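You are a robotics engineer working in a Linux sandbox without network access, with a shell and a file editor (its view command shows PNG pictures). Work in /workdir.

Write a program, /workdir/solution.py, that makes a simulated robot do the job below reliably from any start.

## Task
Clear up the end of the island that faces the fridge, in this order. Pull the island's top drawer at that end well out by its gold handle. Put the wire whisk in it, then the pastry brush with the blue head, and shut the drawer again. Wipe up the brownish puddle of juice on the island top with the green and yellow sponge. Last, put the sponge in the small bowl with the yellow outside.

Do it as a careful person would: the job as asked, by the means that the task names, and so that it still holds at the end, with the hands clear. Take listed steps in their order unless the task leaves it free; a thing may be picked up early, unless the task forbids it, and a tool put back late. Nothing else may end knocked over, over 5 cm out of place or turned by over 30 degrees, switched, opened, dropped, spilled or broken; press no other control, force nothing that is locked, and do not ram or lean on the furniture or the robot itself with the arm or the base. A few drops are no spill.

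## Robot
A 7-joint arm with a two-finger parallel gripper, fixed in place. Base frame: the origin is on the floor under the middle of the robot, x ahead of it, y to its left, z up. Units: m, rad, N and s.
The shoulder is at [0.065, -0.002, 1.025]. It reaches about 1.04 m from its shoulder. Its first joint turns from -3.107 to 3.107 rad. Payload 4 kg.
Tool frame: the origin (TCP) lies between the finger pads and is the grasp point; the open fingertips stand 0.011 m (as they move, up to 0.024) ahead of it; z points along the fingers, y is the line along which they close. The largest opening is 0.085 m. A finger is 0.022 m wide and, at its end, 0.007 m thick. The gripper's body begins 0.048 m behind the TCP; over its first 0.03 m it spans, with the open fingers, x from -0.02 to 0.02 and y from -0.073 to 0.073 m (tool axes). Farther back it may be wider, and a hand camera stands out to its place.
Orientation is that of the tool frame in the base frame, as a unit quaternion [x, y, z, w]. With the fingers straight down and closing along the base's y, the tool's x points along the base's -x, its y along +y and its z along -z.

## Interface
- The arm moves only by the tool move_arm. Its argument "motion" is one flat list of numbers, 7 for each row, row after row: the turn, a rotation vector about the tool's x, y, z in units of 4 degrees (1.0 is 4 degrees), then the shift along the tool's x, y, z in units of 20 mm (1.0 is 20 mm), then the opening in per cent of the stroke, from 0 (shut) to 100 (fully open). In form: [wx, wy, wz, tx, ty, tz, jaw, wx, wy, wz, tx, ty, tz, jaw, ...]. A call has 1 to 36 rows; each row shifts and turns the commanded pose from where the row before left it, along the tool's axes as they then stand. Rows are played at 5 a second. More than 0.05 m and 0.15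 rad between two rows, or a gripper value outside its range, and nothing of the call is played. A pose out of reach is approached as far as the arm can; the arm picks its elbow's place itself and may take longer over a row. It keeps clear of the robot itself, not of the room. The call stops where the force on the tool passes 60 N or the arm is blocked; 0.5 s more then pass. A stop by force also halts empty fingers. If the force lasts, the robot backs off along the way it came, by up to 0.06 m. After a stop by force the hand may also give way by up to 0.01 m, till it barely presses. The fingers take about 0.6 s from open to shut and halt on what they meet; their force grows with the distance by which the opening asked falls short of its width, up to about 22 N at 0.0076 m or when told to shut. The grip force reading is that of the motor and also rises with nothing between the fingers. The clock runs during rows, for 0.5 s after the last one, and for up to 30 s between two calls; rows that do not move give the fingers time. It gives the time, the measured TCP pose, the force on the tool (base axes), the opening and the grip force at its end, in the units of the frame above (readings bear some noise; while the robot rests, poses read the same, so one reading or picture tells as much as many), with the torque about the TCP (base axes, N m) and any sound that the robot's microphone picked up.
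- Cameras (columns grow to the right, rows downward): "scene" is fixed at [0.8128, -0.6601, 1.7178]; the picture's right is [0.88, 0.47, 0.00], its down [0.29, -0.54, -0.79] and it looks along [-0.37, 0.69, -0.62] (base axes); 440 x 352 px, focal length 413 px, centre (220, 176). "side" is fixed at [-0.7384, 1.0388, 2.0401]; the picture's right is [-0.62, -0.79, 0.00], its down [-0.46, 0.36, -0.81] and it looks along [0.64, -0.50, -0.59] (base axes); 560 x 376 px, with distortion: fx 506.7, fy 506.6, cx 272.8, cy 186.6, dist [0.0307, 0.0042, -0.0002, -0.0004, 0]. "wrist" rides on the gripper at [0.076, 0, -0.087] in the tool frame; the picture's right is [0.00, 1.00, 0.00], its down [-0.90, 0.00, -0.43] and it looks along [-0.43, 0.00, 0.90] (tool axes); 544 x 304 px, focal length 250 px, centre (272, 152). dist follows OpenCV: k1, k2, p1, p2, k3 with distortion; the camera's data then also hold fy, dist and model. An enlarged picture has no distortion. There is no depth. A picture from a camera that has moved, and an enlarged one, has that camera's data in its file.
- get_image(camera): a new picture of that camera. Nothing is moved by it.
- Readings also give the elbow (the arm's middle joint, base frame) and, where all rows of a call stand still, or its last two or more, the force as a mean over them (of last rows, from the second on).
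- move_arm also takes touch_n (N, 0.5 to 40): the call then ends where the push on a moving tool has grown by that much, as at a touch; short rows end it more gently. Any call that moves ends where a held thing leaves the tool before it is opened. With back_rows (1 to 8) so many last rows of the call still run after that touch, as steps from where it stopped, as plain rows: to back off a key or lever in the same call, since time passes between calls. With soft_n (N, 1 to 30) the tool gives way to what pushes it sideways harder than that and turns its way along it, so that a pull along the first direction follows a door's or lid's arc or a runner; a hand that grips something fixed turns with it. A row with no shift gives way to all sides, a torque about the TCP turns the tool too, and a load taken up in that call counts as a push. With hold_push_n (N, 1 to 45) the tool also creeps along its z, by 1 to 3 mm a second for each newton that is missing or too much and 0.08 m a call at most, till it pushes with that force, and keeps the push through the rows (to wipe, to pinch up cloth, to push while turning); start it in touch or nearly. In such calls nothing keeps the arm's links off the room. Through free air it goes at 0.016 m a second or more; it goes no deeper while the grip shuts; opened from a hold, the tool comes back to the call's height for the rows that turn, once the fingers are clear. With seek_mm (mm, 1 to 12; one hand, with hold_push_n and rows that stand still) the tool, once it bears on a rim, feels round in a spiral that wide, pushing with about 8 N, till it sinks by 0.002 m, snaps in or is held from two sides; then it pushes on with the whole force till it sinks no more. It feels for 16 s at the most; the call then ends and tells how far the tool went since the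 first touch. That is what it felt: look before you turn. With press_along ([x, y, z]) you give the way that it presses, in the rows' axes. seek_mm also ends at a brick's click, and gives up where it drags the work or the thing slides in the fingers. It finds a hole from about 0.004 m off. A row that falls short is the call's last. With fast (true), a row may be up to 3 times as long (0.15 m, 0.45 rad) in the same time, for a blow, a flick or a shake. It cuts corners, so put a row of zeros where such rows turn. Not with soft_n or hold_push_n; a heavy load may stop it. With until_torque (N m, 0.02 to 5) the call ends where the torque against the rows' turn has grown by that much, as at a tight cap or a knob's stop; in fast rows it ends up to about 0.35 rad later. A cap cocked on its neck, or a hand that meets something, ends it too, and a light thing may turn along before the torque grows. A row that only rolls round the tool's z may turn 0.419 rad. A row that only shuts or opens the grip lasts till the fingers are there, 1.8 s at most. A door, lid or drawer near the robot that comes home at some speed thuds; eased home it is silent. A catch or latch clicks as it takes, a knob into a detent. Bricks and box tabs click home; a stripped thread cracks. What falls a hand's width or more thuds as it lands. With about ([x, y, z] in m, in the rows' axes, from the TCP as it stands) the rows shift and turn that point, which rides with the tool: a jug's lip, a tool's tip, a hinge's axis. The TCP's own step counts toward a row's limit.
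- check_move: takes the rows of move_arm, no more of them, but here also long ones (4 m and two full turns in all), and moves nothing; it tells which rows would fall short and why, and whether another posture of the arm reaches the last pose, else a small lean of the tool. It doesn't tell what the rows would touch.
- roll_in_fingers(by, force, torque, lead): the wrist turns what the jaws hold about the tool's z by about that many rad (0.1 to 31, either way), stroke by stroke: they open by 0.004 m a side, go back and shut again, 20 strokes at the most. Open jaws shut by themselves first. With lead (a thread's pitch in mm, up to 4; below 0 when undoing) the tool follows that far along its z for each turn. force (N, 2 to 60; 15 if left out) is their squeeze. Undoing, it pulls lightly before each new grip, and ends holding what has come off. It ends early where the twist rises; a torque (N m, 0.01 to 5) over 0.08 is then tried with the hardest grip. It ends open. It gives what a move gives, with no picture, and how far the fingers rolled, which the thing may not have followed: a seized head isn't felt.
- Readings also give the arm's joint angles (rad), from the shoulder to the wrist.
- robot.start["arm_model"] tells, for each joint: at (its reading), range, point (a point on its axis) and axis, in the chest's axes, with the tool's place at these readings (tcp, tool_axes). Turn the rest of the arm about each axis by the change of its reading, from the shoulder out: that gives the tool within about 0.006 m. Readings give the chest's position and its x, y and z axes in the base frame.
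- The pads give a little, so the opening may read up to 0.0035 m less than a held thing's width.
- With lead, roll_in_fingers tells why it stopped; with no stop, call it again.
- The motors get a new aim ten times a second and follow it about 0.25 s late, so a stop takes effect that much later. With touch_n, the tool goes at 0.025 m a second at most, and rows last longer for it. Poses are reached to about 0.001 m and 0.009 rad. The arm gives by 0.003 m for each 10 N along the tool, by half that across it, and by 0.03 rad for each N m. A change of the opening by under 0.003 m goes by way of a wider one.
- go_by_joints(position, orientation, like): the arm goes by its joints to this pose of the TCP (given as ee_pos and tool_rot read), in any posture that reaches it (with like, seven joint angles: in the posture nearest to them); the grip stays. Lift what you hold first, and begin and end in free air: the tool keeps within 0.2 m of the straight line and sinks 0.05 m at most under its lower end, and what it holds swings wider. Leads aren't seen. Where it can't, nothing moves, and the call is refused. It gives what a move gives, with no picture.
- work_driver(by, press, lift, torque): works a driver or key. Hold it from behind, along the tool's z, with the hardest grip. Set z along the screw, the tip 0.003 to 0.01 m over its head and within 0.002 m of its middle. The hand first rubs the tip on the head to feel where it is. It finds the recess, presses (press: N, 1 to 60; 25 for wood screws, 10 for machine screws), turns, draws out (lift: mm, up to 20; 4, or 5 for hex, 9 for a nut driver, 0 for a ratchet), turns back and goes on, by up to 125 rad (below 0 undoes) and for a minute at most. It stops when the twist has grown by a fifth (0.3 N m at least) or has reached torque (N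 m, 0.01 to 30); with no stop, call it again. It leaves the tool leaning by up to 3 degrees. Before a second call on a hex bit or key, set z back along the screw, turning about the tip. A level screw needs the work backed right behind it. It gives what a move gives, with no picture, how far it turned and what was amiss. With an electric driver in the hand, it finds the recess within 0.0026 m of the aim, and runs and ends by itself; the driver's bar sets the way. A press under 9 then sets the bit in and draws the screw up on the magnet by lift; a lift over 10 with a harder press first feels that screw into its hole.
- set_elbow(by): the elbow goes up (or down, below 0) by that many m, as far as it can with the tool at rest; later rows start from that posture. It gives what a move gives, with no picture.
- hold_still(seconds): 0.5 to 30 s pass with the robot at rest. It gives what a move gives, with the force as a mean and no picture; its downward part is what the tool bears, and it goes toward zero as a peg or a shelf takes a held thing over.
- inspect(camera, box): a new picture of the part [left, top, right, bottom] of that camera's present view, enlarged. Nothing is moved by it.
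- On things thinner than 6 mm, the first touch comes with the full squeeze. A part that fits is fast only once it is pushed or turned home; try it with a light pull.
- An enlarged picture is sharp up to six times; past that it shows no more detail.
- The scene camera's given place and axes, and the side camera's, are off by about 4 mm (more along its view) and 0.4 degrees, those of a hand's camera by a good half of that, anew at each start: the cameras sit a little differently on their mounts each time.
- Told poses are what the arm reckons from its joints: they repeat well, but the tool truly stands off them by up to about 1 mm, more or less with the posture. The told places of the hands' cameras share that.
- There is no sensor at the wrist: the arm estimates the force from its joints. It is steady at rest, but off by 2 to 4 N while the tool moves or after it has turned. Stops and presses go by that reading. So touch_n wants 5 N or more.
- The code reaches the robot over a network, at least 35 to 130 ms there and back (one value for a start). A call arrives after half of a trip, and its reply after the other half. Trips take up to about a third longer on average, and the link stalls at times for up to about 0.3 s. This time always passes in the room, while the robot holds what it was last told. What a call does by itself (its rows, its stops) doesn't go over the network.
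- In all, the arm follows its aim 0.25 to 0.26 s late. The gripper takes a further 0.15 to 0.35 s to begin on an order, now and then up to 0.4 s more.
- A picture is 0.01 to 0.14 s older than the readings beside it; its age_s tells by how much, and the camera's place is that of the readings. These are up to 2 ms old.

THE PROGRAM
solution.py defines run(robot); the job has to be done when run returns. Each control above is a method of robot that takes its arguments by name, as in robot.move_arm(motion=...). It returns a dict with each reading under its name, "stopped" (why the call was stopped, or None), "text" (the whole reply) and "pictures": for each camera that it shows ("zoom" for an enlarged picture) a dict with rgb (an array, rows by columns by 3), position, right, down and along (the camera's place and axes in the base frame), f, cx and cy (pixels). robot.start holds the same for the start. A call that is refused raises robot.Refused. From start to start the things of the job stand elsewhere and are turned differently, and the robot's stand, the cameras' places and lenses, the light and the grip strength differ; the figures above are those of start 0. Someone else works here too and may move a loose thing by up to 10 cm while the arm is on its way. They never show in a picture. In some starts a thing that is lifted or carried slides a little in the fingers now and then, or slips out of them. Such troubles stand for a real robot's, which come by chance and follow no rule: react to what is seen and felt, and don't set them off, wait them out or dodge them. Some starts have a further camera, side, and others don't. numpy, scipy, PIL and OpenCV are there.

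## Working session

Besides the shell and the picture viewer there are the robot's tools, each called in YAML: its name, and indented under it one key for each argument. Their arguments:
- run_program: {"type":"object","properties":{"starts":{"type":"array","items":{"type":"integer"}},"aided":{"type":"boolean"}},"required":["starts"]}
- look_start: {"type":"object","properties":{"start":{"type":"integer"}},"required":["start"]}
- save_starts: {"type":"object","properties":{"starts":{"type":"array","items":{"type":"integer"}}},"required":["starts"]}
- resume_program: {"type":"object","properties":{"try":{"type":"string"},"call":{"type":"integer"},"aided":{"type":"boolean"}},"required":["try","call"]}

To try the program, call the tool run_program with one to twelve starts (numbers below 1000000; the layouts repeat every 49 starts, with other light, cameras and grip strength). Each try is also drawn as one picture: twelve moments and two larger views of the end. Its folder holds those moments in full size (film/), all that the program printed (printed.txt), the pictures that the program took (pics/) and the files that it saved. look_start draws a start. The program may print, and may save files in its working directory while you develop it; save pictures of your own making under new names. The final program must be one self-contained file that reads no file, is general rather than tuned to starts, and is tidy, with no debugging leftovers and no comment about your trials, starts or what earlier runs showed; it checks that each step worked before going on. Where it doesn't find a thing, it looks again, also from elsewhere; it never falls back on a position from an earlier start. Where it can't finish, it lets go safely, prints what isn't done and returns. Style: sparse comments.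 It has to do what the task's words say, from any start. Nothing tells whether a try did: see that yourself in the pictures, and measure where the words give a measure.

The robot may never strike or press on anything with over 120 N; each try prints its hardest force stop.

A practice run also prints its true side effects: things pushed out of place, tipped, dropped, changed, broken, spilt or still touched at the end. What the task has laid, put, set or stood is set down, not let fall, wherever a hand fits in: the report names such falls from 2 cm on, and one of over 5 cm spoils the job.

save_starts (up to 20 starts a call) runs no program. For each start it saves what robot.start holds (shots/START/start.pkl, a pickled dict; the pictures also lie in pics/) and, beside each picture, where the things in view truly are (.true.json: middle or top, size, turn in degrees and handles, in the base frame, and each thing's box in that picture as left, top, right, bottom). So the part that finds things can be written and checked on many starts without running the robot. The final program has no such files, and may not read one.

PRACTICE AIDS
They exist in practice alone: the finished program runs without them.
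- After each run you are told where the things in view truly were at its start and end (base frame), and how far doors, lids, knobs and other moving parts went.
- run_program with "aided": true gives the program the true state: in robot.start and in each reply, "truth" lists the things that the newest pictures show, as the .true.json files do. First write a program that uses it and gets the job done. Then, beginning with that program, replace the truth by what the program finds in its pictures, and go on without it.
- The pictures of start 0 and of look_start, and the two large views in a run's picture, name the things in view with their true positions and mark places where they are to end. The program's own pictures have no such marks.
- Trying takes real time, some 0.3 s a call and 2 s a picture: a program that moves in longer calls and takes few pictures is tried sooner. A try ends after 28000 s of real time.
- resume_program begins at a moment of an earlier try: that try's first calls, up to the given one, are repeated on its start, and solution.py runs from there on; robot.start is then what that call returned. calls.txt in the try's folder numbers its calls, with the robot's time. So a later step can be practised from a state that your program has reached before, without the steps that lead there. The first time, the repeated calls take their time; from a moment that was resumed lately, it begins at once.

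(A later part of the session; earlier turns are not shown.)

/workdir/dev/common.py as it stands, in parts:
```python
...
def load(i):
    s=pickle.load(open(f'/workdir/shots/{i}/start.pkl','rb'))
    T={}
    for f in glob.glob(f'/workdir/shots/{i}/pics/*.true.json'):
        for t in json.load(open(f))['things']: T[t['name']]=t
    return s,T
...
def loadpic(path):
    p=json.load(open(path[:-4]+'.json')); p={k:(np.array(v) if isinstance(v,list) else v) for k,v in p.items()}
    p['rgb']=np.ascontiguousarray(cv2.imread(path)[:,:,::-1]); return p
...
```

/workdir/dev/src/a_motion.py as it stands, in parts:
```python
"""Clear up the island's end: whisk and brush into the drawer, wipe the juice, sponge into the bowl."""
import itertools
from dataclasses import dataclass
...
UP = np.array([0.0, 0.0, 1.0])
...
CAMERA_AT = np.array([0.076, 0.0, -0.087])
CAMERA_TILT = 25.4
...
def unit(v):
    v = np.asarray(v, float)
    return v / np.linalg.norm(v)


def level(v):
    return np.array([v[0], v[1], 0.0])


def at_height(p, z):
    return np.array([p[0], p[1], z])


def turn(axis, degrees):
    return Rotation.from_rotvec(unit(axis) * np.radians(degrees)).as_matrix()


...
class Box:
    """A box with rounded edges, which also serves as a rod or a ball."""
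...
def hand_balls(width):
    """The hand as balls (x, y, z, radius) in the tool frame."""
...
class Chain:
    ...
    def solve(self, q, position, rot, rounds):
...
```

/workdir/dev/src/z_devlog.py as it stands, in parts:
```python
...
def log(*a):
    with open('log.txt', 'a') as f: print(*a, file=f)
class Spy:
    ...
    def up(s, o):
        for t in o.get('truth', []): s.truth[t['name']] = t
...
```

View /workdir/dev/v.png

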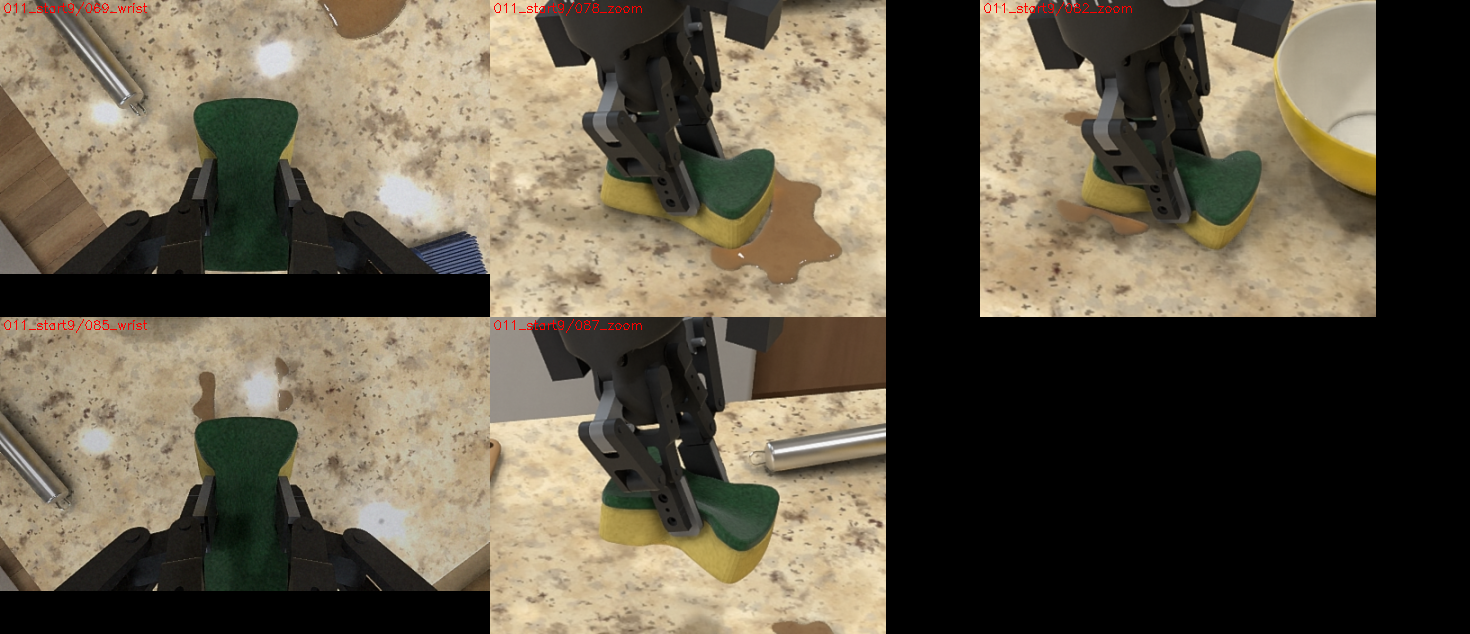

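```bash
cd /workdir/dev; cat > src/b_view.py <<'E'


# ---------------------------------------------------------------- pictures

class Grid:
    """A raster of points on a plane."""

    def __init__(self, centre, half, step, across=(1.0, 0.0, 0.0), along=None):
        self.centre, self.step = np.array(centre, float), step
        self.across = np.array(across, float)
        self.along = np.cross(UP, across) if along is None else along
        self.half = np.round(np.broadcast_to(half, 2) / step).astype(int)
        self.x, self.y = np.meshgrid(*[np.arange(-n, n + 1) * step for n in self.half])
        self.points = self.centre + self.x[..., None] * self.across + self.y[..., None] * self.along

    def place(self, column, row):
        return self.centre + self.step * ((column - self.half[0]) * self.across + (row - self.half[1]) * self.along)


class View:
    """A picture with its camera."""

    def __init__(self, picture):
        self.rgb = np.ascontiguousarray(picture["rgb"])
        self.position = np.array(picture["position"], float)
        self.axes = np.array([picture["right"], picture["down"], picture["along"]], float)
        self.focal = np.array([picture["f"], picture.get("fy", picture["f"])])
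        self.middle = np.array([picture["cx"], picture["cy"]]) - 0.5
        self.barrel = picture["dist"][0] if "dist" in picture else 0.0
        self.open = np.ones(self.rgb.shape[:2], np.uint8)

    def project(self, points):
        local = (points - self.position) @ self.axes.T
        flat = np.clip(local[..., :2] / np.maximum(local[..., 2:], 1e-4), -20, 20)
        return flat * (1 + self.barrel * np.minimum((flat ** 2).sum(-1, keepdims=True), 2)) * self.focal + self.middle

    def rays(self, pixels):
        flat = (np.asarray(pixels, float) - self.middle) / self.focal
        return flat / (1 + self.barrel * (flat ** 2).sum(-1, keepdims=True)) @ self.axes[:2] + self.axes[2]

    def onto(self, pixels, z):
        rays = self.rays(pixels)
        return self.position + rays * (z - self.position[2]) / np.minimum(rays[..., 2:], -1e-3)

    def hide_fingers(self, p, rot, width):
        balls = hand_balls(width)
        for side in (1, -1):
            finger = balls[(balls[:, 2] > -0.098) & (side * balls[:, 1] > 0)]
            skin = np.concatenate([finger[:, :3] + (finger[:, 3:] + 0.002) * corner
                                   for corner in itertools.product((1, -1), repeat=3)])
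            cv2.fillConvexPoly(self.open, cv2.convexHull(self.project(p + skin @ rot.T).astype(np.int32)), 0)
        return self

    def sample(self, points, image=None):
        """The picture's values at a raster of points, and which of these are in sight."""
        at = self.project(points).astype(np.float32)
        image = (self.rgb if image is None else image).astype(np.float32)
        return (cv2.remap(image, at, None, cv2.INTER_LINEAR, borderMode=cv2.BORDER_REPLICATE),
                cv2.remap(self.open, at, None, cv2.INTER_NEAREST) > 0)


def blur(image, sigma):
    return cv2.GaussianBlur(np.asarray(image, np.float32), (0, 0), sigma)


def tones(rgb):
    """Logarithms of brightness, of red over green and of green over blue."""
    r, g, b = np.moveaxis(np.log(np.asarray(rgb, np.float32) + 8), -1, 0)
    return g, r - g, g - b


def blobs(mask, least):
    labels, count = ndimage.label(mask, np.ones((3, 3)))
    sizes = np.bincount(labels.ravel(), minlength=count + 1)[1:]
    return [labels == k + 1 for k in np.argsort(-sizes) if sizes[k] >= least]


def morph(mask, operation, size):
    kernel = cv2.getStructuringElement(cv2.MORPH_ELLIPSE, (size, size))
    return cv2.morphologyEx(mask.astype(np.uint8), operation, kernel) > 0


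def green(rgb):
    _, red, yellow = tones(rgb)
    return (red < -0.2) & (yellow > 0.1)


def blue(rgb):
    _, red, yellow = tones(rgb)
    return (yellow < -0.2) & (red < 0.05) & (red + yellow < -0.28)


def bright_yellow(rgb):
    light, red, yellow = tones(rgb)
    return (yellow > 0.7) & (red > -0.03) & (red < 0.33) & (light > 4.2)


# ---------------------------------------------------------------- the island

def agreement(views, grid):
    """Per point, how alike the views' fine patterns are, summed over their pairs, and the number of pairs."""
    details = []
    for view in views:
        grey, seen = view.sample(grid.points, blur(view.rgb.mean(2), 0.8))
        detail = blur(grey, 0.7) - blur(grey, 2.5)
        details.append((detail / np.sqrt(blur(detail ** 2, 3) + 1.5), seen))
    total, pairs = np.zeros(grid.x.shape), np.zeros(grid.x.shape)
    for (a, seen_a), (b, seen_b) in itertools.combinations(details, 2):
        total += a * b * (seen_a & seen_b)
        pairs += seen_a & seen_b
    return total, pairs


def top_height(views, centre):
    """The height at which the stone's pattern is the same in all views."""
    best = centre[2]
    for span, step in ((0.12, 0.006), (0.006, 0.001)):
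        heights = best + np.arange(-span, span + step / 2, step)
        best = max(heights, key=lambda z: agreement(views, Grid(at_height(centre, z), 0.25, 0.003))[0].sum())
    return best


def rough_corner(views, centre, stand):
    """The right-angled corner, turned to the robot, that best holds the stone: its place and the front's direction."""
    grid = Grid(centre, 0.55, 0.003)
    total, pairs = agreement(views, grid)
    vote = blur((total - 0.25 * pairs) / np.maximum(pairs, 1), 1.5)[::2, ::2]
    points, best = grid.points[::2, ::2].reshape(-1, 3) - centre, (0, None, None)
    bins = np.arange(-0.8, 0.8, 0.005)
    for degrees in range(-70, 71):
        u = turn(UP, degrees - 45) @ unit(level(centre - stand))
        v = np.cross(UP, u)
        votes = np.histogram2d(points @ u, points @ v, [bins, bins], weights=vote.ravel())[0]
        held = votes[::-1, ::-1].cumsum(0).cumsum(1)[::-1, ::-1]
        i, j = np.unravel_index(held.argmax(), held.shape)
        if held[i, j] > best[0]:
            best = held[i, j], centre + u * bins[i] + v * bins[j], u
    return best[1:] if best[0] > 300 else None


def sharpest_line(views, start, along, length, play, inward):
    """The straight edge next to a level line, from views that look out over it: a point, its direction, its strength."""
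    grid = Grid(start + along * length / 2, (length / 2, play + 0.004), 0.001, along, inward)
    steps, seen_by = np.zeros(grid.x.shape), np.zeros(grid.x.shape)
    for view in views:
        rgb, seen = view.sample(grid.points)
        seen = ndimage.binary_erosion(seen, iterations=3, border_value=1)
        light, red, yellow = (np.gradient(cv2.GaussianBlur(t, (0, 0), 8, sigmaY=1), axis=0) for t in tones(rgb))
        weight = seen * (1.0 if (view.position - start) @ inward > 0 else 0.15)
        steps += weight * np.sqrt(np.sqrt(light ** 2 + 9 * red ** 2 + 2 * yellow ** 2))
        seen_by += weight
    steps -= seen_by * steps.sum() / max(seen_by.sum(), 1)
    columns = np.arange(0, steps.shape[1], 4)
    ends = np.array(list(itertools.product(np.arange(4, steps.shape[0] - 4, 0.5), repeat=2)))
    rows = ends[:, :1] + (ends[:, 1:] - ends[:, :1]) * columns / columns[-1]
    score = ndimage.map_coordinates(steps, [rows, np.broadcast_to(columns, rows.shape)], order=1).mean(1)
    a, b = grid.place(0, ends[score.argmax(), 0]), grid.place(columns[-1], ends[score.argmax(), 1])
    return a, unit(b - a), score.max()


@dataclass
class Island:
    """The top's corner; u runs along the side with the drawers, v from that side into the island."""
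    corner: np.ndarray
    u: np.ndarray

    def __post_init__(self):
        self.v = np.cross(UP, self.u)
        self.axes = np.c_[self.u, self.v, UP]
        self.top = self.corner[2]

    def point(self, u, v, z=0.0):
        return self.corner + self.axes @ [u, v, z]

    def local(self, points):
        return (points - self.corner) @ self.axes

    def box(self, low, high):
        return Box(low, high, self.corner, self.axes)


def find_island(views, centre, stand):
    centre = at_height(centre, top_height(views, centre))
    rough = rough_corner(views, centre, stand)
    if rough is None:
        return None
    corner, u = rough
    on_front, u, front = sharpest_line(views, corner, u, 0.55, 0.035, np.cross(UP, u))
    on_end, v, end = sharpest_line(views, corner, np.cross(UP, u), 0.4, 0.025, u)
    if min(front, end) < 0.03 or abs(u @ v) > 0.04:
        return None
    return Island(on_front + u * ((on_end + 0.15 * v - on_front) @ u), u)
E
cat > data.py <<'E'
from common import *
import glob,os,time
exec(''.join(open(f).read() for f in sorted(glob.glob('/workdir/dev/src/[a-y]_*.py'))))
def mkview(path,width=0.085):
    p=loadpic(path); v=View(p)
    Rc=np.c_[-p['down'],p['right'],p['along']]; R=Rc@turn([0,1,0],CAMERA_TILT)
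    return v.hide_fingers(p['position']-R@CAMERA_AT,R,width)
def runs(pat='00[89]_*'):
    for d in sorted(glob.glob('/workdir/runs/'+pat)):
        if not os.path.exists(d+'/meta.pkl'): continue
        m=pickle.load(open(d+'/meta.pkl','rb')); fs=sorted(glob.glob(d+'/pics/*_wrist.png'))[1:]
        V={t[0]:mkview(f) for t,f in zip(m['pics'],fs)}
        T=m['truth']; dr=T['left top drawer']; h=np.array(dr['handles'][0]); v=-unit(dr['axis']); u=np.cross(v,UP)
        yield d.split('start')[1],V,T,h,u,v
def sheet(ims,nc,k=1):
    ims=[np.clip(i,0,255).astype(np.uint8) for i in ims]; ims=[np.dstack([i]*3) if i.ndim==2 else i for i in ims]
    h=max(i.shape[0] for i in ims)+2; w=max(i.shape[1] for i in ims)+2; nr=(len(ims)+nc-1)//nc
    M=np.zeros((nr*h,nc*w,3),np.uint8)
    for j,im in enumerate(ims): M[j//nc*h:j//nc*h+im.shape[0],j%nc*w:j%nc*w+im.shape[1]]=im
    cv2.imwrite('/workdir/dev/v.png',cv2.resize(M[:,:,::-1],None,fx=k,fy=k,interpolation=cv2.INTER_AREA if k<1 else cv2.INTER_NEAREST))
E
cat > t5.py <<'E'
from data import *
for n,V,T,h,u,v in runs():
    t=time.time(); c=at_height((np.array(T['sponge']['centre'])+T['pastry brush']['centre'])/2,.9); vs=[V['s1'],V['s2'],V['s3']]
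    z=top_height(vs,c); rc,ru=rough_corner(vs,at_height(c,z),np.array([.06,0,0]))
    I=find_island(vs,c,np.array([.06,0,0]))
    f=lambda c,uu: (np.round([(c-h)@u,(c-h)@v],4),round(float(np.degrees(np.arcsin(uu@v))),2))
    a=sharpest_line(vs,rc,ru,.55,.035,np.cross(UP,ru)); b=sharpest_line(vs,rc,np.cross(UP,a[1]),.4,.025,a[1])
    print(n,round(z,3),*f(rc,ru),'|',*(f(I.corner,I.u) if I else [None]),np.round([a[2],b[2],a[1]@b[1]],3),round(time.time()-t,1))
E
python3 t5.py
```

```text
34 0.913 [-0.446  0.007] -1.37 | [-0.428  0.012] 0.04 [ 0.474  0.58  -0.   ] 5.3
42 0.908 [-0.448  0.002] -0.86 | [-0.428  0.012] -0.18 [ 0.451  0.351 -0.   ] 5.0
5 0.91 [-0.442 -0.   ] -0.6 | [-0.426  0.01 ] -0.03 [0.507 0.545 0.   ] 4.9
0 0.911 [-0.439 -0.004] 0.75 | [-0.428  0.012] 0.02 [0.44  0.561 0.004] 4.8
11 0.907 [-0.454  0.027] -2.58 | [-0.428  0.007] -0.02 [0.344 0.211 0.001] 5.2
16 0.905 [-0.443  0.003] -0.24 | [-0.428  0.014] -0.24 [ 0.501  0.318 -0.   ] 5.0
2 0.902 [-0.442 -0.003] -0.42 | [-0.427  0.011] -0.26 [ 0.39   0.612 -0.002] 4.3
22 0.908 [-0.442 -0.006] 0.41 | [-0.428  0.01 ] -0.01 [ 0.373  0.554 -0.   ] 4.4
31 0.911 [-0.446  0.011] 0.02 | [-0.429  0.009] 0.12 [ 0.391  0.657 -0.   ] 4.6
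38 0.916 [-0.444  0.005] -1.38 | [-0.425  0.014] 0.35 [0.359 0.699 0.   ] 4.3
41 0.915 [-0.439 -0.001] -0.05 | [-0.422  0.013] -0.05 [ 0.291  0.504 -0.01 ] 4.8
45 0.912 [-0.438  0.006] -0.47 | [-0.423  0.01 ] -0.05 [ 0.239  0.334 -0.   ] 4.7
7 0.909 [-0.439  0.002] -0.13 | [-0.426  0.01 ] 0.02 [0.385 0.596 0.   ] 4.5
```

```bash
cd /workdir/dev; cat > t6.py <<'E'
from data import *
ims=[]
for n,V,T,h,u,v in runs():
    row=[]
    for name,z,half in (('whisk',.926,(.165,.04)),('pastry brush',.918,(.12,.04))):
        t=T[name]; a=turn(UP,t['yaw'])@[1,0,0]; g=Grid(at_height(t['centre'],z),half,.001,a)
        rgb,seen=V[name].sample(g.points); L,R,Y=tones(rgb); m=[np.median(x) for x in (L,R,Y)]
        row.append(rgb); row.append(np.dstack([128+(R-m[1])*500,128+(L-m[0])*150,128+(Y-m[2])*400]))
    g=Grid(h,(.1,.04),.001,u,-UP); rgb,seen=V['h1'].sample(g.points); L,R,Y=tones(rgb); m2=[np.median(x) for x in (L,R,Y)]
    row.append(rgb); row.append(np.dstack([128+(Y-m2[2])*300]*3))
    print(n,np.round(m,2),np.round(m2,2),np.percentile(Y-m2[2],[80,90,95,99]).round(2))
    ims.append(np.hstack(row))
sheet(ims,1)
E
python3 t6.py
```

```text
34 [5.21 0.12 0.21] [4.86 0.28 0.29] [0.03 0.23 0.27 0.35]
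42 [5.16 0.15 0.21] [4.78 0.31 0.29] [0.04 0.24 0.28 0.31]
5 [5.35 0.12 0.22] [5.06 0.29 0.3 ] [0.03 0.23 0.28 0.34]
0 [5.44 0.06 0.2 ] [5.13 0.24 0.26] [0.03 0.21 0.25 0.3 ]
11 [5.35 0.08 0.23] [4.8  0.24 0.31] [0.03 0.2  0.26 0.31]
16 [5.18 0.11 0.24] [4.9  0.25 0.29] [0.03 0.23 0.27 0.32]
2 [5.38 0.11 0.23] [5.06 0.29 0.28] [0.03 0.23 0.28 0.33]
22 [5.36 0.09 0.21] [4.95 0.26 0.27] [0.03 0.23 0.26 0.31]
31 [5.17 0.12 0.22] [4.9  0.26 0.3 ] [0.04 0.23 0.28 0.38]
38 [5.24 0.09 0.21] [4.78 0.24 0.3 ] [0.04 0.23 0.27 0.33]
41 [5.39 0.03 0.18] [4.91 0.24 0.28] [0.03 0.19 0.25 0.27]
45 [5.21 0.07 0.17] [4.95 0.22 0.23] [0.04 0.23 0.27 0.35]
7 [5.32 0.13 0.24] [5.08 0.29 0.31] [0.04 0.22 0.26 0.3 ]
```

View /workdir/dev/v.png

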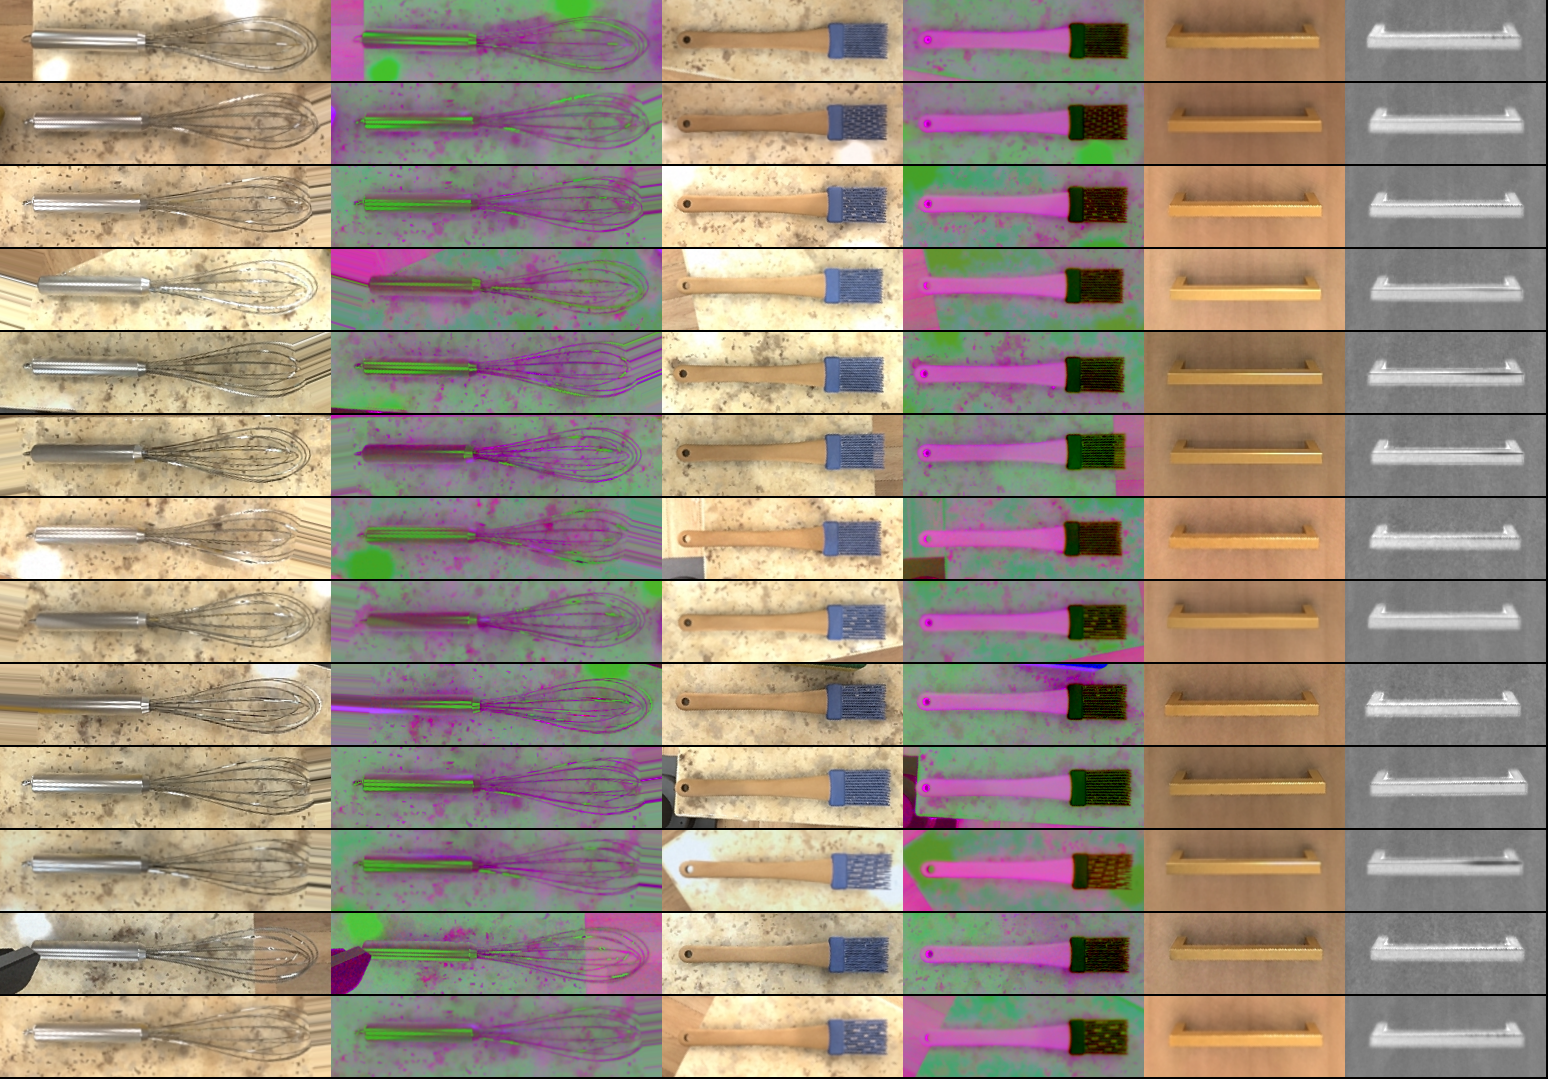

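```bash
cd /workdir/dev; python3 - <<'E'
s=open('src/b_view.py').read()
s=s.replace('''    def hide_fingers(self''','''    def mounted(self, offset):
        """This view with its camera shifted and turned along its own axes."""
        other = copy.copy(self)
        other.position = self.position + offset[:3] @ self.axes
        other.axes = Rotation.from_rotvec(offset[3:]).as_matrix() @ self.axes
        return other

    def hide_fingers(self''')
s=s.replace('''def rough_corner(''','''def mount_offset(views, centre):
    """How the hand camera sits on its mount, from specks of the stone seen in several views."""
    grid, matches = Grid(centre, 0.3, 0.0015), []
    for pair in itertools.combinations(views, 2):
        total, pairs = agreement(pair, Grid(centre, 0.3, 0.003))
        stone = ndimage.binary_erosion((pairs > 0) & (blur(total, 5) > 0.1), iterations=4).astype(np.uint8)
        greys = [view.sample(grid.points)[0].mean(2) for view in pair]
        a, b = (np.clip(128 + 400 * (blur(g, 1) / (blur(g, 7) + 1) - 1), 0, 255).astype(np.uint8) for g in greys)
        specks = cv2.goodFeaturesToTrack(a, 200, 0.01, 10, mask=cv2.resize(stone, a.shape[::-1]))
        if specks is not None:
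            found, good, _ = cv2.calcOpticalFlowPyrLK(a, b, specks, None, winSize=(17, 17), maxLevel=1)
            good = good.ravel() > 0
            matches.append([(view, view.project(grid.place(at[good, :, 0], at[good, :, 1])))
                            for view, at in zip(pair, (specks, found))])
    play = np.array([0.0025] * 3 + [0.004] * 3)

    def misfit(x):
        gaps = [np.subtract(*[view.mounted(x * play).onto(pixels, centre[2])[:, :2] for view, pixels in match])
                for match in matches]
        return np.concatenate([0.2 * x] + [gap.ravel() / 0.004 for gap in gaps])

    x = optimize.least_squares(misfit, np.zeros(6), loss="soft_l1", f_scale=0.1).x
    return x * play if np.abs(x).max() < 4 else np.zeros(6)


def rough_corner(''')
s=s.replace('''def find_island(views, centre, stand):
    centre = at_height(centre, top_height(views, centre))
''','''def find_island(views, centre, stand):
''').replace("0.55, 0.035, np.cross","0.55, 0.045, np.cross").replace("0.4, 0.025, u)","0.4, 0.04, u)").replace("    corner, u = rough\n","    corner, u = rough[0] + 0.012 * (rough[1] + np.cross(UP, rough[1])), rough[1]\n")
open('src/b_view.py','w').write(s)
s=open('src/a_motion.py').read().replace("import itertools","import copy\nimport itertools"); open('src/a_motion.py','w').write(s)
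E
cat > src/c_find.py <<'E'


# ---------------------------------------------------------------- the things

SPONGE = np.array([0.09, 0.06, 0.032])
BOWL_RADIUS, BOWL_HEIGHT = 0.075, 0.068


@dataclass
class Sighting:
    """Where a thing lies on the top; a utensil's axis points from its handle to its head."""
    place: np.ndarray
    axis: np.ndarray
    score: float


class Map:
    """A view laid flat on a level plane above the top, with colours measured against the stone's."""

    def __init__(self, view, island, height, step, centre=None, half=0.42):
        centre = island.point(0.36, 0.34) if centre is None else centre
        self.island = island
        self.grid = Grid(at_height(centre, island.top + height), half, step, island.u)
        self.rgb, self.seen = view.sample(self.grid.points)
        self.on_top = self.seen & (island.local(self.grid.points)[..., :2] > 0).all(-1)
        self.light, red, yellow = tones(self.rgb)
        stone = self.on_top & ~green(self.rgb)
        self.stone = [np.median(t[stone]) if stone.any() else 0 for t in (self.light, red, yellow)]
        self.red, self.yellow = red - self.stone[1], yellow - self.stone[2]

    def greyness(self):
        loss = (-self.yellow - 0.02) / max(0.55 * self.stone[2], 0.05)
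        return np.clip(loss, 0, 1) * (self.seen & ~morph(blue(self.rgb) | green(self.rgb), cv2.MORPH_DILATE, 5))

    def strip(self, image, pose, xs, ys):
        """The image along a strip at pose (column, row, angle); xs and ys in metres."""
        x, y = np.meshgrid(np.divide(xs, self.grid.step), np.divide(ys, self.grid.step))
        c, s = np.cos(pose[2]), np.sin(pose[2])
        return ndimage.map_coordinates(image, [pose[1] + s * x + c * y, pose[0] + c * x - s * y], order=1)

    def sighting(self, pose, score):
        axis = np.cos(pose[2]) * self.grid.across + np.sin(pose[2]) * self.grid.along
        return Sighting(at_height(self.grid.place(*pose[:2]), self.island.top), axis, score)


def climb(score, pose):
    simplex = np.array(pose, float) + np.r_[np.zeros((1, 3)), np.diag([1.5, 1.5, 0.05])]
    result = optimize.minimize(lambda x: -score(x), pose, method="Nelder-Mead",
                               options={"initial_simplex": simplex, "xatol": 0.002, "maxfev": 200})
    return result.x, -result.fun


def find_whisk(view, island):
    """Its steel handle is a grey rod on the stone; the wires tell its way round. The place is the handle's middle."""
    flat = Map(view, island, 0.014, 0.0015)
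    grey, light = blur(flat.greyness(), 0.6), flat.light * flat.seen + flat.stone[0] * ~flat.seen
    coarse = blur(grey, 1)[::2, ::2]
    x, y = np.meshgrid(*[np.arange(-22, 23) * 0.003] * 2)
    angles, rods = np.radians(np.arange(0, 180, 6)), []
    for angle in angles:
        along, across = x * np.cos(angle) + y * np.sin(angle), y * np.cos(angle) - x * np.sin(angle)
        bands = [((np.abs(along) < 0.055) & (np.abs(across - side) < 0.007)).astype(np.float32)
                 for side in (0, 0.02, -0.02)]
        middle, left, right = (cv2.filter2D(coarse, -1, band / band.sum()) for band in bands)
        rods.append(middle - np.maximum(left, right))
    fit = np.max(rods, 0) * flat.on_top[::2, ::2]
    length = np.linspace(-0.054, 0.054, 37)

    def rod(pose):
        return (flat.strip(grey, pose, length, np.linspace(-0.008, 0.008, 7)).mean()
                - flat.strip(grey, pose, length, [-0.015, -0.012, 0.012, 0.015]).mean()
                - 0.15 * flat.strip(grey, pose, [-0.07, -0.064, 0.064, 0.07], [-0.006, 0.006]).mean())

    def wires(pose):
        patch = flat.strip(light, pose, np.arange(0.075, 0.19, 0.0015), np.arange(-0.021, 0.0211, 0.0015))
        across = np.abs(np.diff(ndimage.uniform_filter1d(patch, 5, 1), 2, 0))
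        along = np.abs(np.diff(ndimage.uniform_filter1d(patch, 5, 0), 2, 1))
        return (across.mean() - along.mean()) / (across.mean() + along.mean() + 0.02)

    found = []
    for _ in range(4):
        row, column = np.unravel_index(fit.argmax(), fit.shape)
        if fit[row, column] < 0.25:
            break
        pose, score = climb(rod, [2 * column, 2 * row, angles[np.argmax([r[row, column] for r in rods])]])
        pose = max(pose, pose + [0, 0, np.pi], key=wires)
        in_sight = flat.strip(flat.seen.astype(float), pose, np.linspace(-0.065, 0.14, 20), [-0.015, 0.015]).mean()
        if score > 0.25 and wires(pose) > 0.08 and in_sight > 0.9:
            found.append(flat.sighting(pose, score + wires(pose)))
        cv2.circle(fit, (int(column), int(row)), 14, 0, -1)
    return max(found, key=lambda s: s.score, default=None)


def find_brush(view, island):
    """The blue head with the wooden handle that leads away from it. The place is the brush's middle."""
    flat = Map(view, island, 0.008, 0.0015)
    heads = morph(blue(flat.rgb) & flat.seen & (flat.light > flat.stone[0] - 1.5), cv2.MORPH_CLOSE, 5)
    wood = np.clip((flat.red - 0.02) / 0.07, 0, 1)
    found = []
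    for head in blobs(heads, 350)[:3]:
        shape = blur(np.where(head, 1, np.where(flat.on_top, wood, 0.3)), 0.8)
        blueness = blur(head, 1.5)
        length = np.linspace(-0.095, 0.035, 40)

        def handle(pose):
            return (flat.strip(shape, pose, length, np.linspace(-0.008, 0.008, 5)).mean()
                    - flat.strip(shape, pose, length, [-0.016, -0.013, 0.013, 0.016]).mean())

        def whole(pose):
            return handle(pose) + flat.strip(blueness, pose, np.linspace(0.047, 0.103, 15), [-0.017, 0, 0.017]).mean()

        row, column = ndimage.center_of_mass(head)
        back = 0.075 / flat.grid.step
        pose, score = climb(whole, max(([column - back * np.cos(a), row - back * np.sin(a), a]
                                        for a in np.radians(np.arange(0, 360, 3))), key=whole))
        if head.sum() < 1600 and handle(pose) > 0.25:
            found.append(flat.sighting(pose, score))
    return max(found, key=lambda s: s.score, default=None)


def find_sponge(view, island):
    """Its green face, or else its outline where it lies with the yellow face up."""
    flat = Map(view, island, SPONGE[2], 0.0015)
    near_top = flat.seen & (island.local(flat.grid.points)[..., :2] > -0.04).all(-1)
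    foam = (flat.yellow > 0.22) & (flat.red < 0.04) & ~bright_yellow(flat.rgb)
    for worth, mask in ((1.0, green(flat.rgb)), (0.5, green(flat.rgb) | foam)):
        for blob in blobs(morph(morph(mask & near_top, cv2.MORPH_CLOSE, 5), cv2.MORPH_OPEN, 5), 1200):
            (column, row), size, degrees = cv2.minAreaRect(cv2.findNonZero(blob.astype(np.uint8)))
            off = np.abs(np.sort(size)[::-1] * flat.grid.step - SPONGE[:2]).max()
            if off < 0.014 / worth and blob.sum() > 0.8 * size[0] * size[1]:
                return flat.sighting([column, row, np.radians(degrees + 90 * (size[0] < size[1]))], worth - 10 * off)
    return None


def yellow_outside(views, place):
    """How much of a bowl's outer wall at this place is yellow, in the view that shows it best."""
    around = np.radians(np.arange(0, 360, 6))
    out = np.c_[np.cos(around), np.sin(around), 0 * around]
    wall = np.array([place + out * r + UP * z for r, z in ((0.056, 0.026), (0.064, 0.037), (0.07, 0.05))])
    shares = [0.0]
    for view in views:
        rgb, seen = view.sample(wall)
        past_rim = view.onto(view.project(wall), place[2] + BOWL_HEIGHT)
        seen &= np.linalg.norm((past_rim - place)[..., :2], axis=-1) > BOWL_RADIUS + 0.003
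        if seen.sum() > 12:
            shares.append(bright_yellow(rgb)[seen].mean())
    return max(shares)


def find_bowl(view, island, others=()):
    """A white disc of the small bowl's size, whose outside is yellow."""
    flat = Map(view, island, BOWL_HEIGHT, 0.002)
    grey = flat.greyness().astype(np.float32)
    radius = np.hypot(*np.meshgrid(*[np.arange(-46, 47) * 0.002] * 2))
    shares = []
    for zone in (radius < BOWL_RADIUS - 0.002, (radius > BOWL_RADIUS) & (radius < BOWL_RADIUS + 0.016)):
        kernel = (zone / zone.sum()).astype(np.float32)
        in_sight = cv2.filter2D(flat.seen.astype(np.float32), -1, kernel)
        shares.append(cv2.filter2D(grey, -1, kernel) / np.maximum(in_sight, 0.8))
    fit = (shares[0] - shares[1]) * flat.on_top
    for _ in range(3):
        row, column = np.unravel_index(fit.argmax(), fit.shape)
        bowl = flat.sighting([column, row, 0], fit[row, column])
        if bowl.score > 0.45 and yellow_outside([view, *others], bowl.place) > 0.4:
            return bowl
        cv2.circle(fit, (int(column), int(row)), 40, 0, -1)
    return None


def juice_mask(flat):
    return (blur(flat.red, 0.7) > 0.1) & (blur(flat.yellow, 0.7) > 0.09) & flat.on_top & ~bright_yellow(flat.rgb)


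def find_puddle(view, island):
    """Points of the largest broad patch of brown."""
    flat = Map(view, island, 0.001, 0.002)
    inland = (island.local(flat.grid.points)[..., :2] > 0.012).all(-1)
    for blob in blobs(morph(juice_mask(flat) & inland, cv2.MORPH_OPEN, 5), 300):
        if ndimage.distance_transform_edt(blob).max() > 8 and np.median(flat.red[blob]) < 0.35:
            return flat.grid.points[blob]
    return None


def find_bar(view, island):
    """The topmost level gold bar nearest to the island's end, as seen against the plane of the top's edge."""
    grid = Grid(island.point(0.45, 0, -0.17), (0.42, 0.125), 0.001, island.u, -UP)
    rgb, seen = view.sample(grid.points)
    if not seen.any():
        return None
    yellow = blur(tones(rgb)[2], 0.8)
    gold = morph((yellow > np.median(yellow[seen]) + 0.11) & seen, cv2.MORPH_CLOSE, 5)
    bars = []
    for blob in blobs(cv2.morphologyEx(gold.astype(np.uint8), cv2.MORPH_OPEN, np.ones((1, 61), np.uint8)), 500):
        rows, columns = np.nonzero(blob)
        whole = seen[morph(blob, cv2.MORPH_DILATE, 5)].all()
        if whole and 100 < np.ptp(columns) < 220 and np.ptp(rows) < 40:
            bars.append(grid.place(columns.mean(), rows.mean()))
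    return min(bars, key=lambda p: island.local(p) @ [1, 0, -1], default=None)


def cross_rays(origins, points):
    """Where lines of sight meet, and how far the worst of them passes by."""
    across = [np.eye(3) - np.outer(unit(p - o), unit(p - o)) for o, p in zip(origins, points)]
    meet = np.linalg.solve(sum(across), sum(a @ o for a, o in zip(across, origins)))
    return meet, max(np.linalg.norm(a @ (meet - o)) for a, o in zip(across, origins))
E
cat >> data.py <<'E'
def err(s,t,off=0.):
    if s is None: return '   --    '
    if 'yaw' in t: a=turn(UP,t['yaw'])@[1,0,0]; per=360
    else: c=np.array(t['corners']); a=unit(level(max([c[1]-c[0],c[2]-c[1]],key=np.linalg.norm))); per=180
    d=s.place-(np.array(t['centre'])+a*off); an=(np.degrees(np.arctan2(np.cross(a,s.axis)[2],a@s.axis))+per/2)%per-per/2
    return f"{d@a*1e3:3.0f}{d@np.cross(UP,a)*1e3:3.0f}"+('   ' if 'bowl' in t['name'] else f"{an:4.0f}")+f"({s.score:.2f})"
E
cat > t7.py <<'E'
from data import *
for n,V,T,h,u,v in runs():
    t=time.time(); c=at_height((np.array(T['sponge']['centre'])+T['pastry brush']['centre'])/2,.91)
    m=mount_offset([V[k] for k in ('s1','s2','s3')],c); V={k:x.mounted(m) for k,x in V.items()}; vs=[V['s1'],V['s2'],V['s3']]
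    I=find_island(vs,c,np.array([.06,0,0])); s0=load(int(n))[0]; fixed=[View(s0['pictures']['scene'])]
    b=[find_bar(V[k],I) for k in ('h0','h1')]; hh,e=cross_rays([V[k].position for k in ('h0','h1')],b)
    print(n,np.round([(I.corner-h)@u,(I.corner-h)@v],4),round(float(np.degrees(np.arcsin(I.u@v))),2),'bar',np.round((hh-h)@np.c_[u,v,UP]*1e3,1),
      'W',*[err(find_whisk(V[k],I),T['whisk'],-.075) for k in ('s1','whisk')],'B',*[err(find_brush(V[k],I),T['pastry brush']) for k in ('s2','pastry brush')],
      'S',err(find_sponge(V['sponge'],I),T['sponge']),'O',*[err(find_bowl(V[k],I,fixed),T['cereal bowl']) for k in ('s1','cereal bowl')],[None if (p:=find_puddle(V[k],I)) is None else len(p) for k in ('s1','s2')],round(time.time()-t))
E
python3 t7.py
```

```text
34 [-0.428  0.013] -0.22 bar [-0.4 -0.8  0.3] W   0 -1   3(1.15)   0 -2   2(1.12) B  -5  1   4(1.24)  -6  1   2(1.30) S  -0 -0   0(0.98) O   6-10   (0.48)  -0 -2   (0.79) [888, 887] 11
42 [-0.427  0.01 ] 0.14 bar [-0.7 -1.3 -0.1] W  58  2   4(0.80)  -4 -1   0(1.11) B  -5  2   2(1.30)    --     S   1 -0  -0(0.98) O   2 -1   (0.88)    --     [1043, 1340] 10
5 [-0.427  0.012] 0.03 bar [-0.5 -0.6  0.1] W  -2  3   6(1.00)  -2 -0   2(1.17) B  -4  3   3(1.31)  -5  2   3(1.28) S   0 -0  -1(0.98) O    --        --     [974, 989] 9
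0 [-0.427  0.011] -0.36 bar [ 3.1 -1.4 -0.9] W  11 -2  -1(1.02)   3 -3   1(1.18) B  -1  1   2(1.23)  -0 -2   2(1.25) S   1 -3  -0(0.98) O  -4  0   (0.77)  -2 -0   (0.77) [854, 1187] 10
11 [-0.426  0.011] 0.09 bar [-1.2 -1.3 -0.9] W    --      -4 -1   1(1.27) B  -4  2   3(1.28)  -8  2   3(1.18) S  -0 -1  -0(0.97) O  -0  1   (0.80)   1 -1   (0.77) [1367, 1345] 11
16 [-0.428  0.012] -0.08 bar [-0.2 -1.  -0.6] W  -4 -4  -1(0.99)  -1 -3  -0(1.16) B    --      -5  1   2(1.31) S   0 -1  -0(0.97) O    --        --     [1249, 1098] 9
2 [-0.425  0.012] -0.05 bar [ 1.6  0.1 -0.5] W  -1 -2   2(1.01)  -2 -3   3(1.16) B  -0  1   4(0.78)  -0  0   4(1.13) S   0  1   0(0.98) O  -3 -1   (0.83)  -1 -1   (0.78) [931, 1234] 9
22 [-0.428  0.011] -0.06 bar [ 0.3 -0.5  0.4] W  17  0   2(0.93)  -0 -2   1(1.10) B  -3  3   2(1.35)  -4  3   2(1.34) S   2 -0   0(0.98) O  -0  0   (0.92)  -0  0   (0.84) [1352, 1367] 10
31 [-0.427  0.013] 0.12 bar [-1.7 -2.3  0.8] W  70 -6 174(0.58)   2 -5   4(1.06) B  -5  3   3(1.29)  -7  1   2(1.34) S   1 -0  -1(0.97) O    --        --     [1174, None] 11
38 [-0.426  0.013] -0.01 bar [2.8 0.2 0.6] W   0  1   1(1.03)  -3  0   0(1.29) B  -2  0   2(1.39)  -3  0   1(1.38) S  -0 -0  -0(0.97) O    --       1 -0   (0.84) [1396, 1465] 10
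41 [-0.426  0.011] 0.06 bar [-3.2 -0.5  1.5] W  -3 -1   2(1.07)  -3 -1   1(1.27) B  -2 -0   3(1.28)  -2  1   3(1.03) S   2  1  -0(0.98) O  -2 -0   (0.76)    --     [None, 1261] 9
45 [-0.426  0.011] 0.01 bar [-0.6 -0.7  0.3] W   5 -3  -1(1.26)  25 -1   0(1.15) B  -3  0   2(1.33)  -4 -2  -1(1.39) S   0  0   0(0.97) O  -3  0   (0.94)  -1  0   (0.92) [1435, 1463] 9
7 [-0.428  0.011] -0.03 bar [-0.7 -0.3 -1.4] W  -2 -0   1(1.01)  -4  0   1(1.15) B   2  1   1(1.11)    --     S   0 -0  -0(0.99) O   1  2   (0.79)   1 -0   (0.77) [1125, 1058] 9
```

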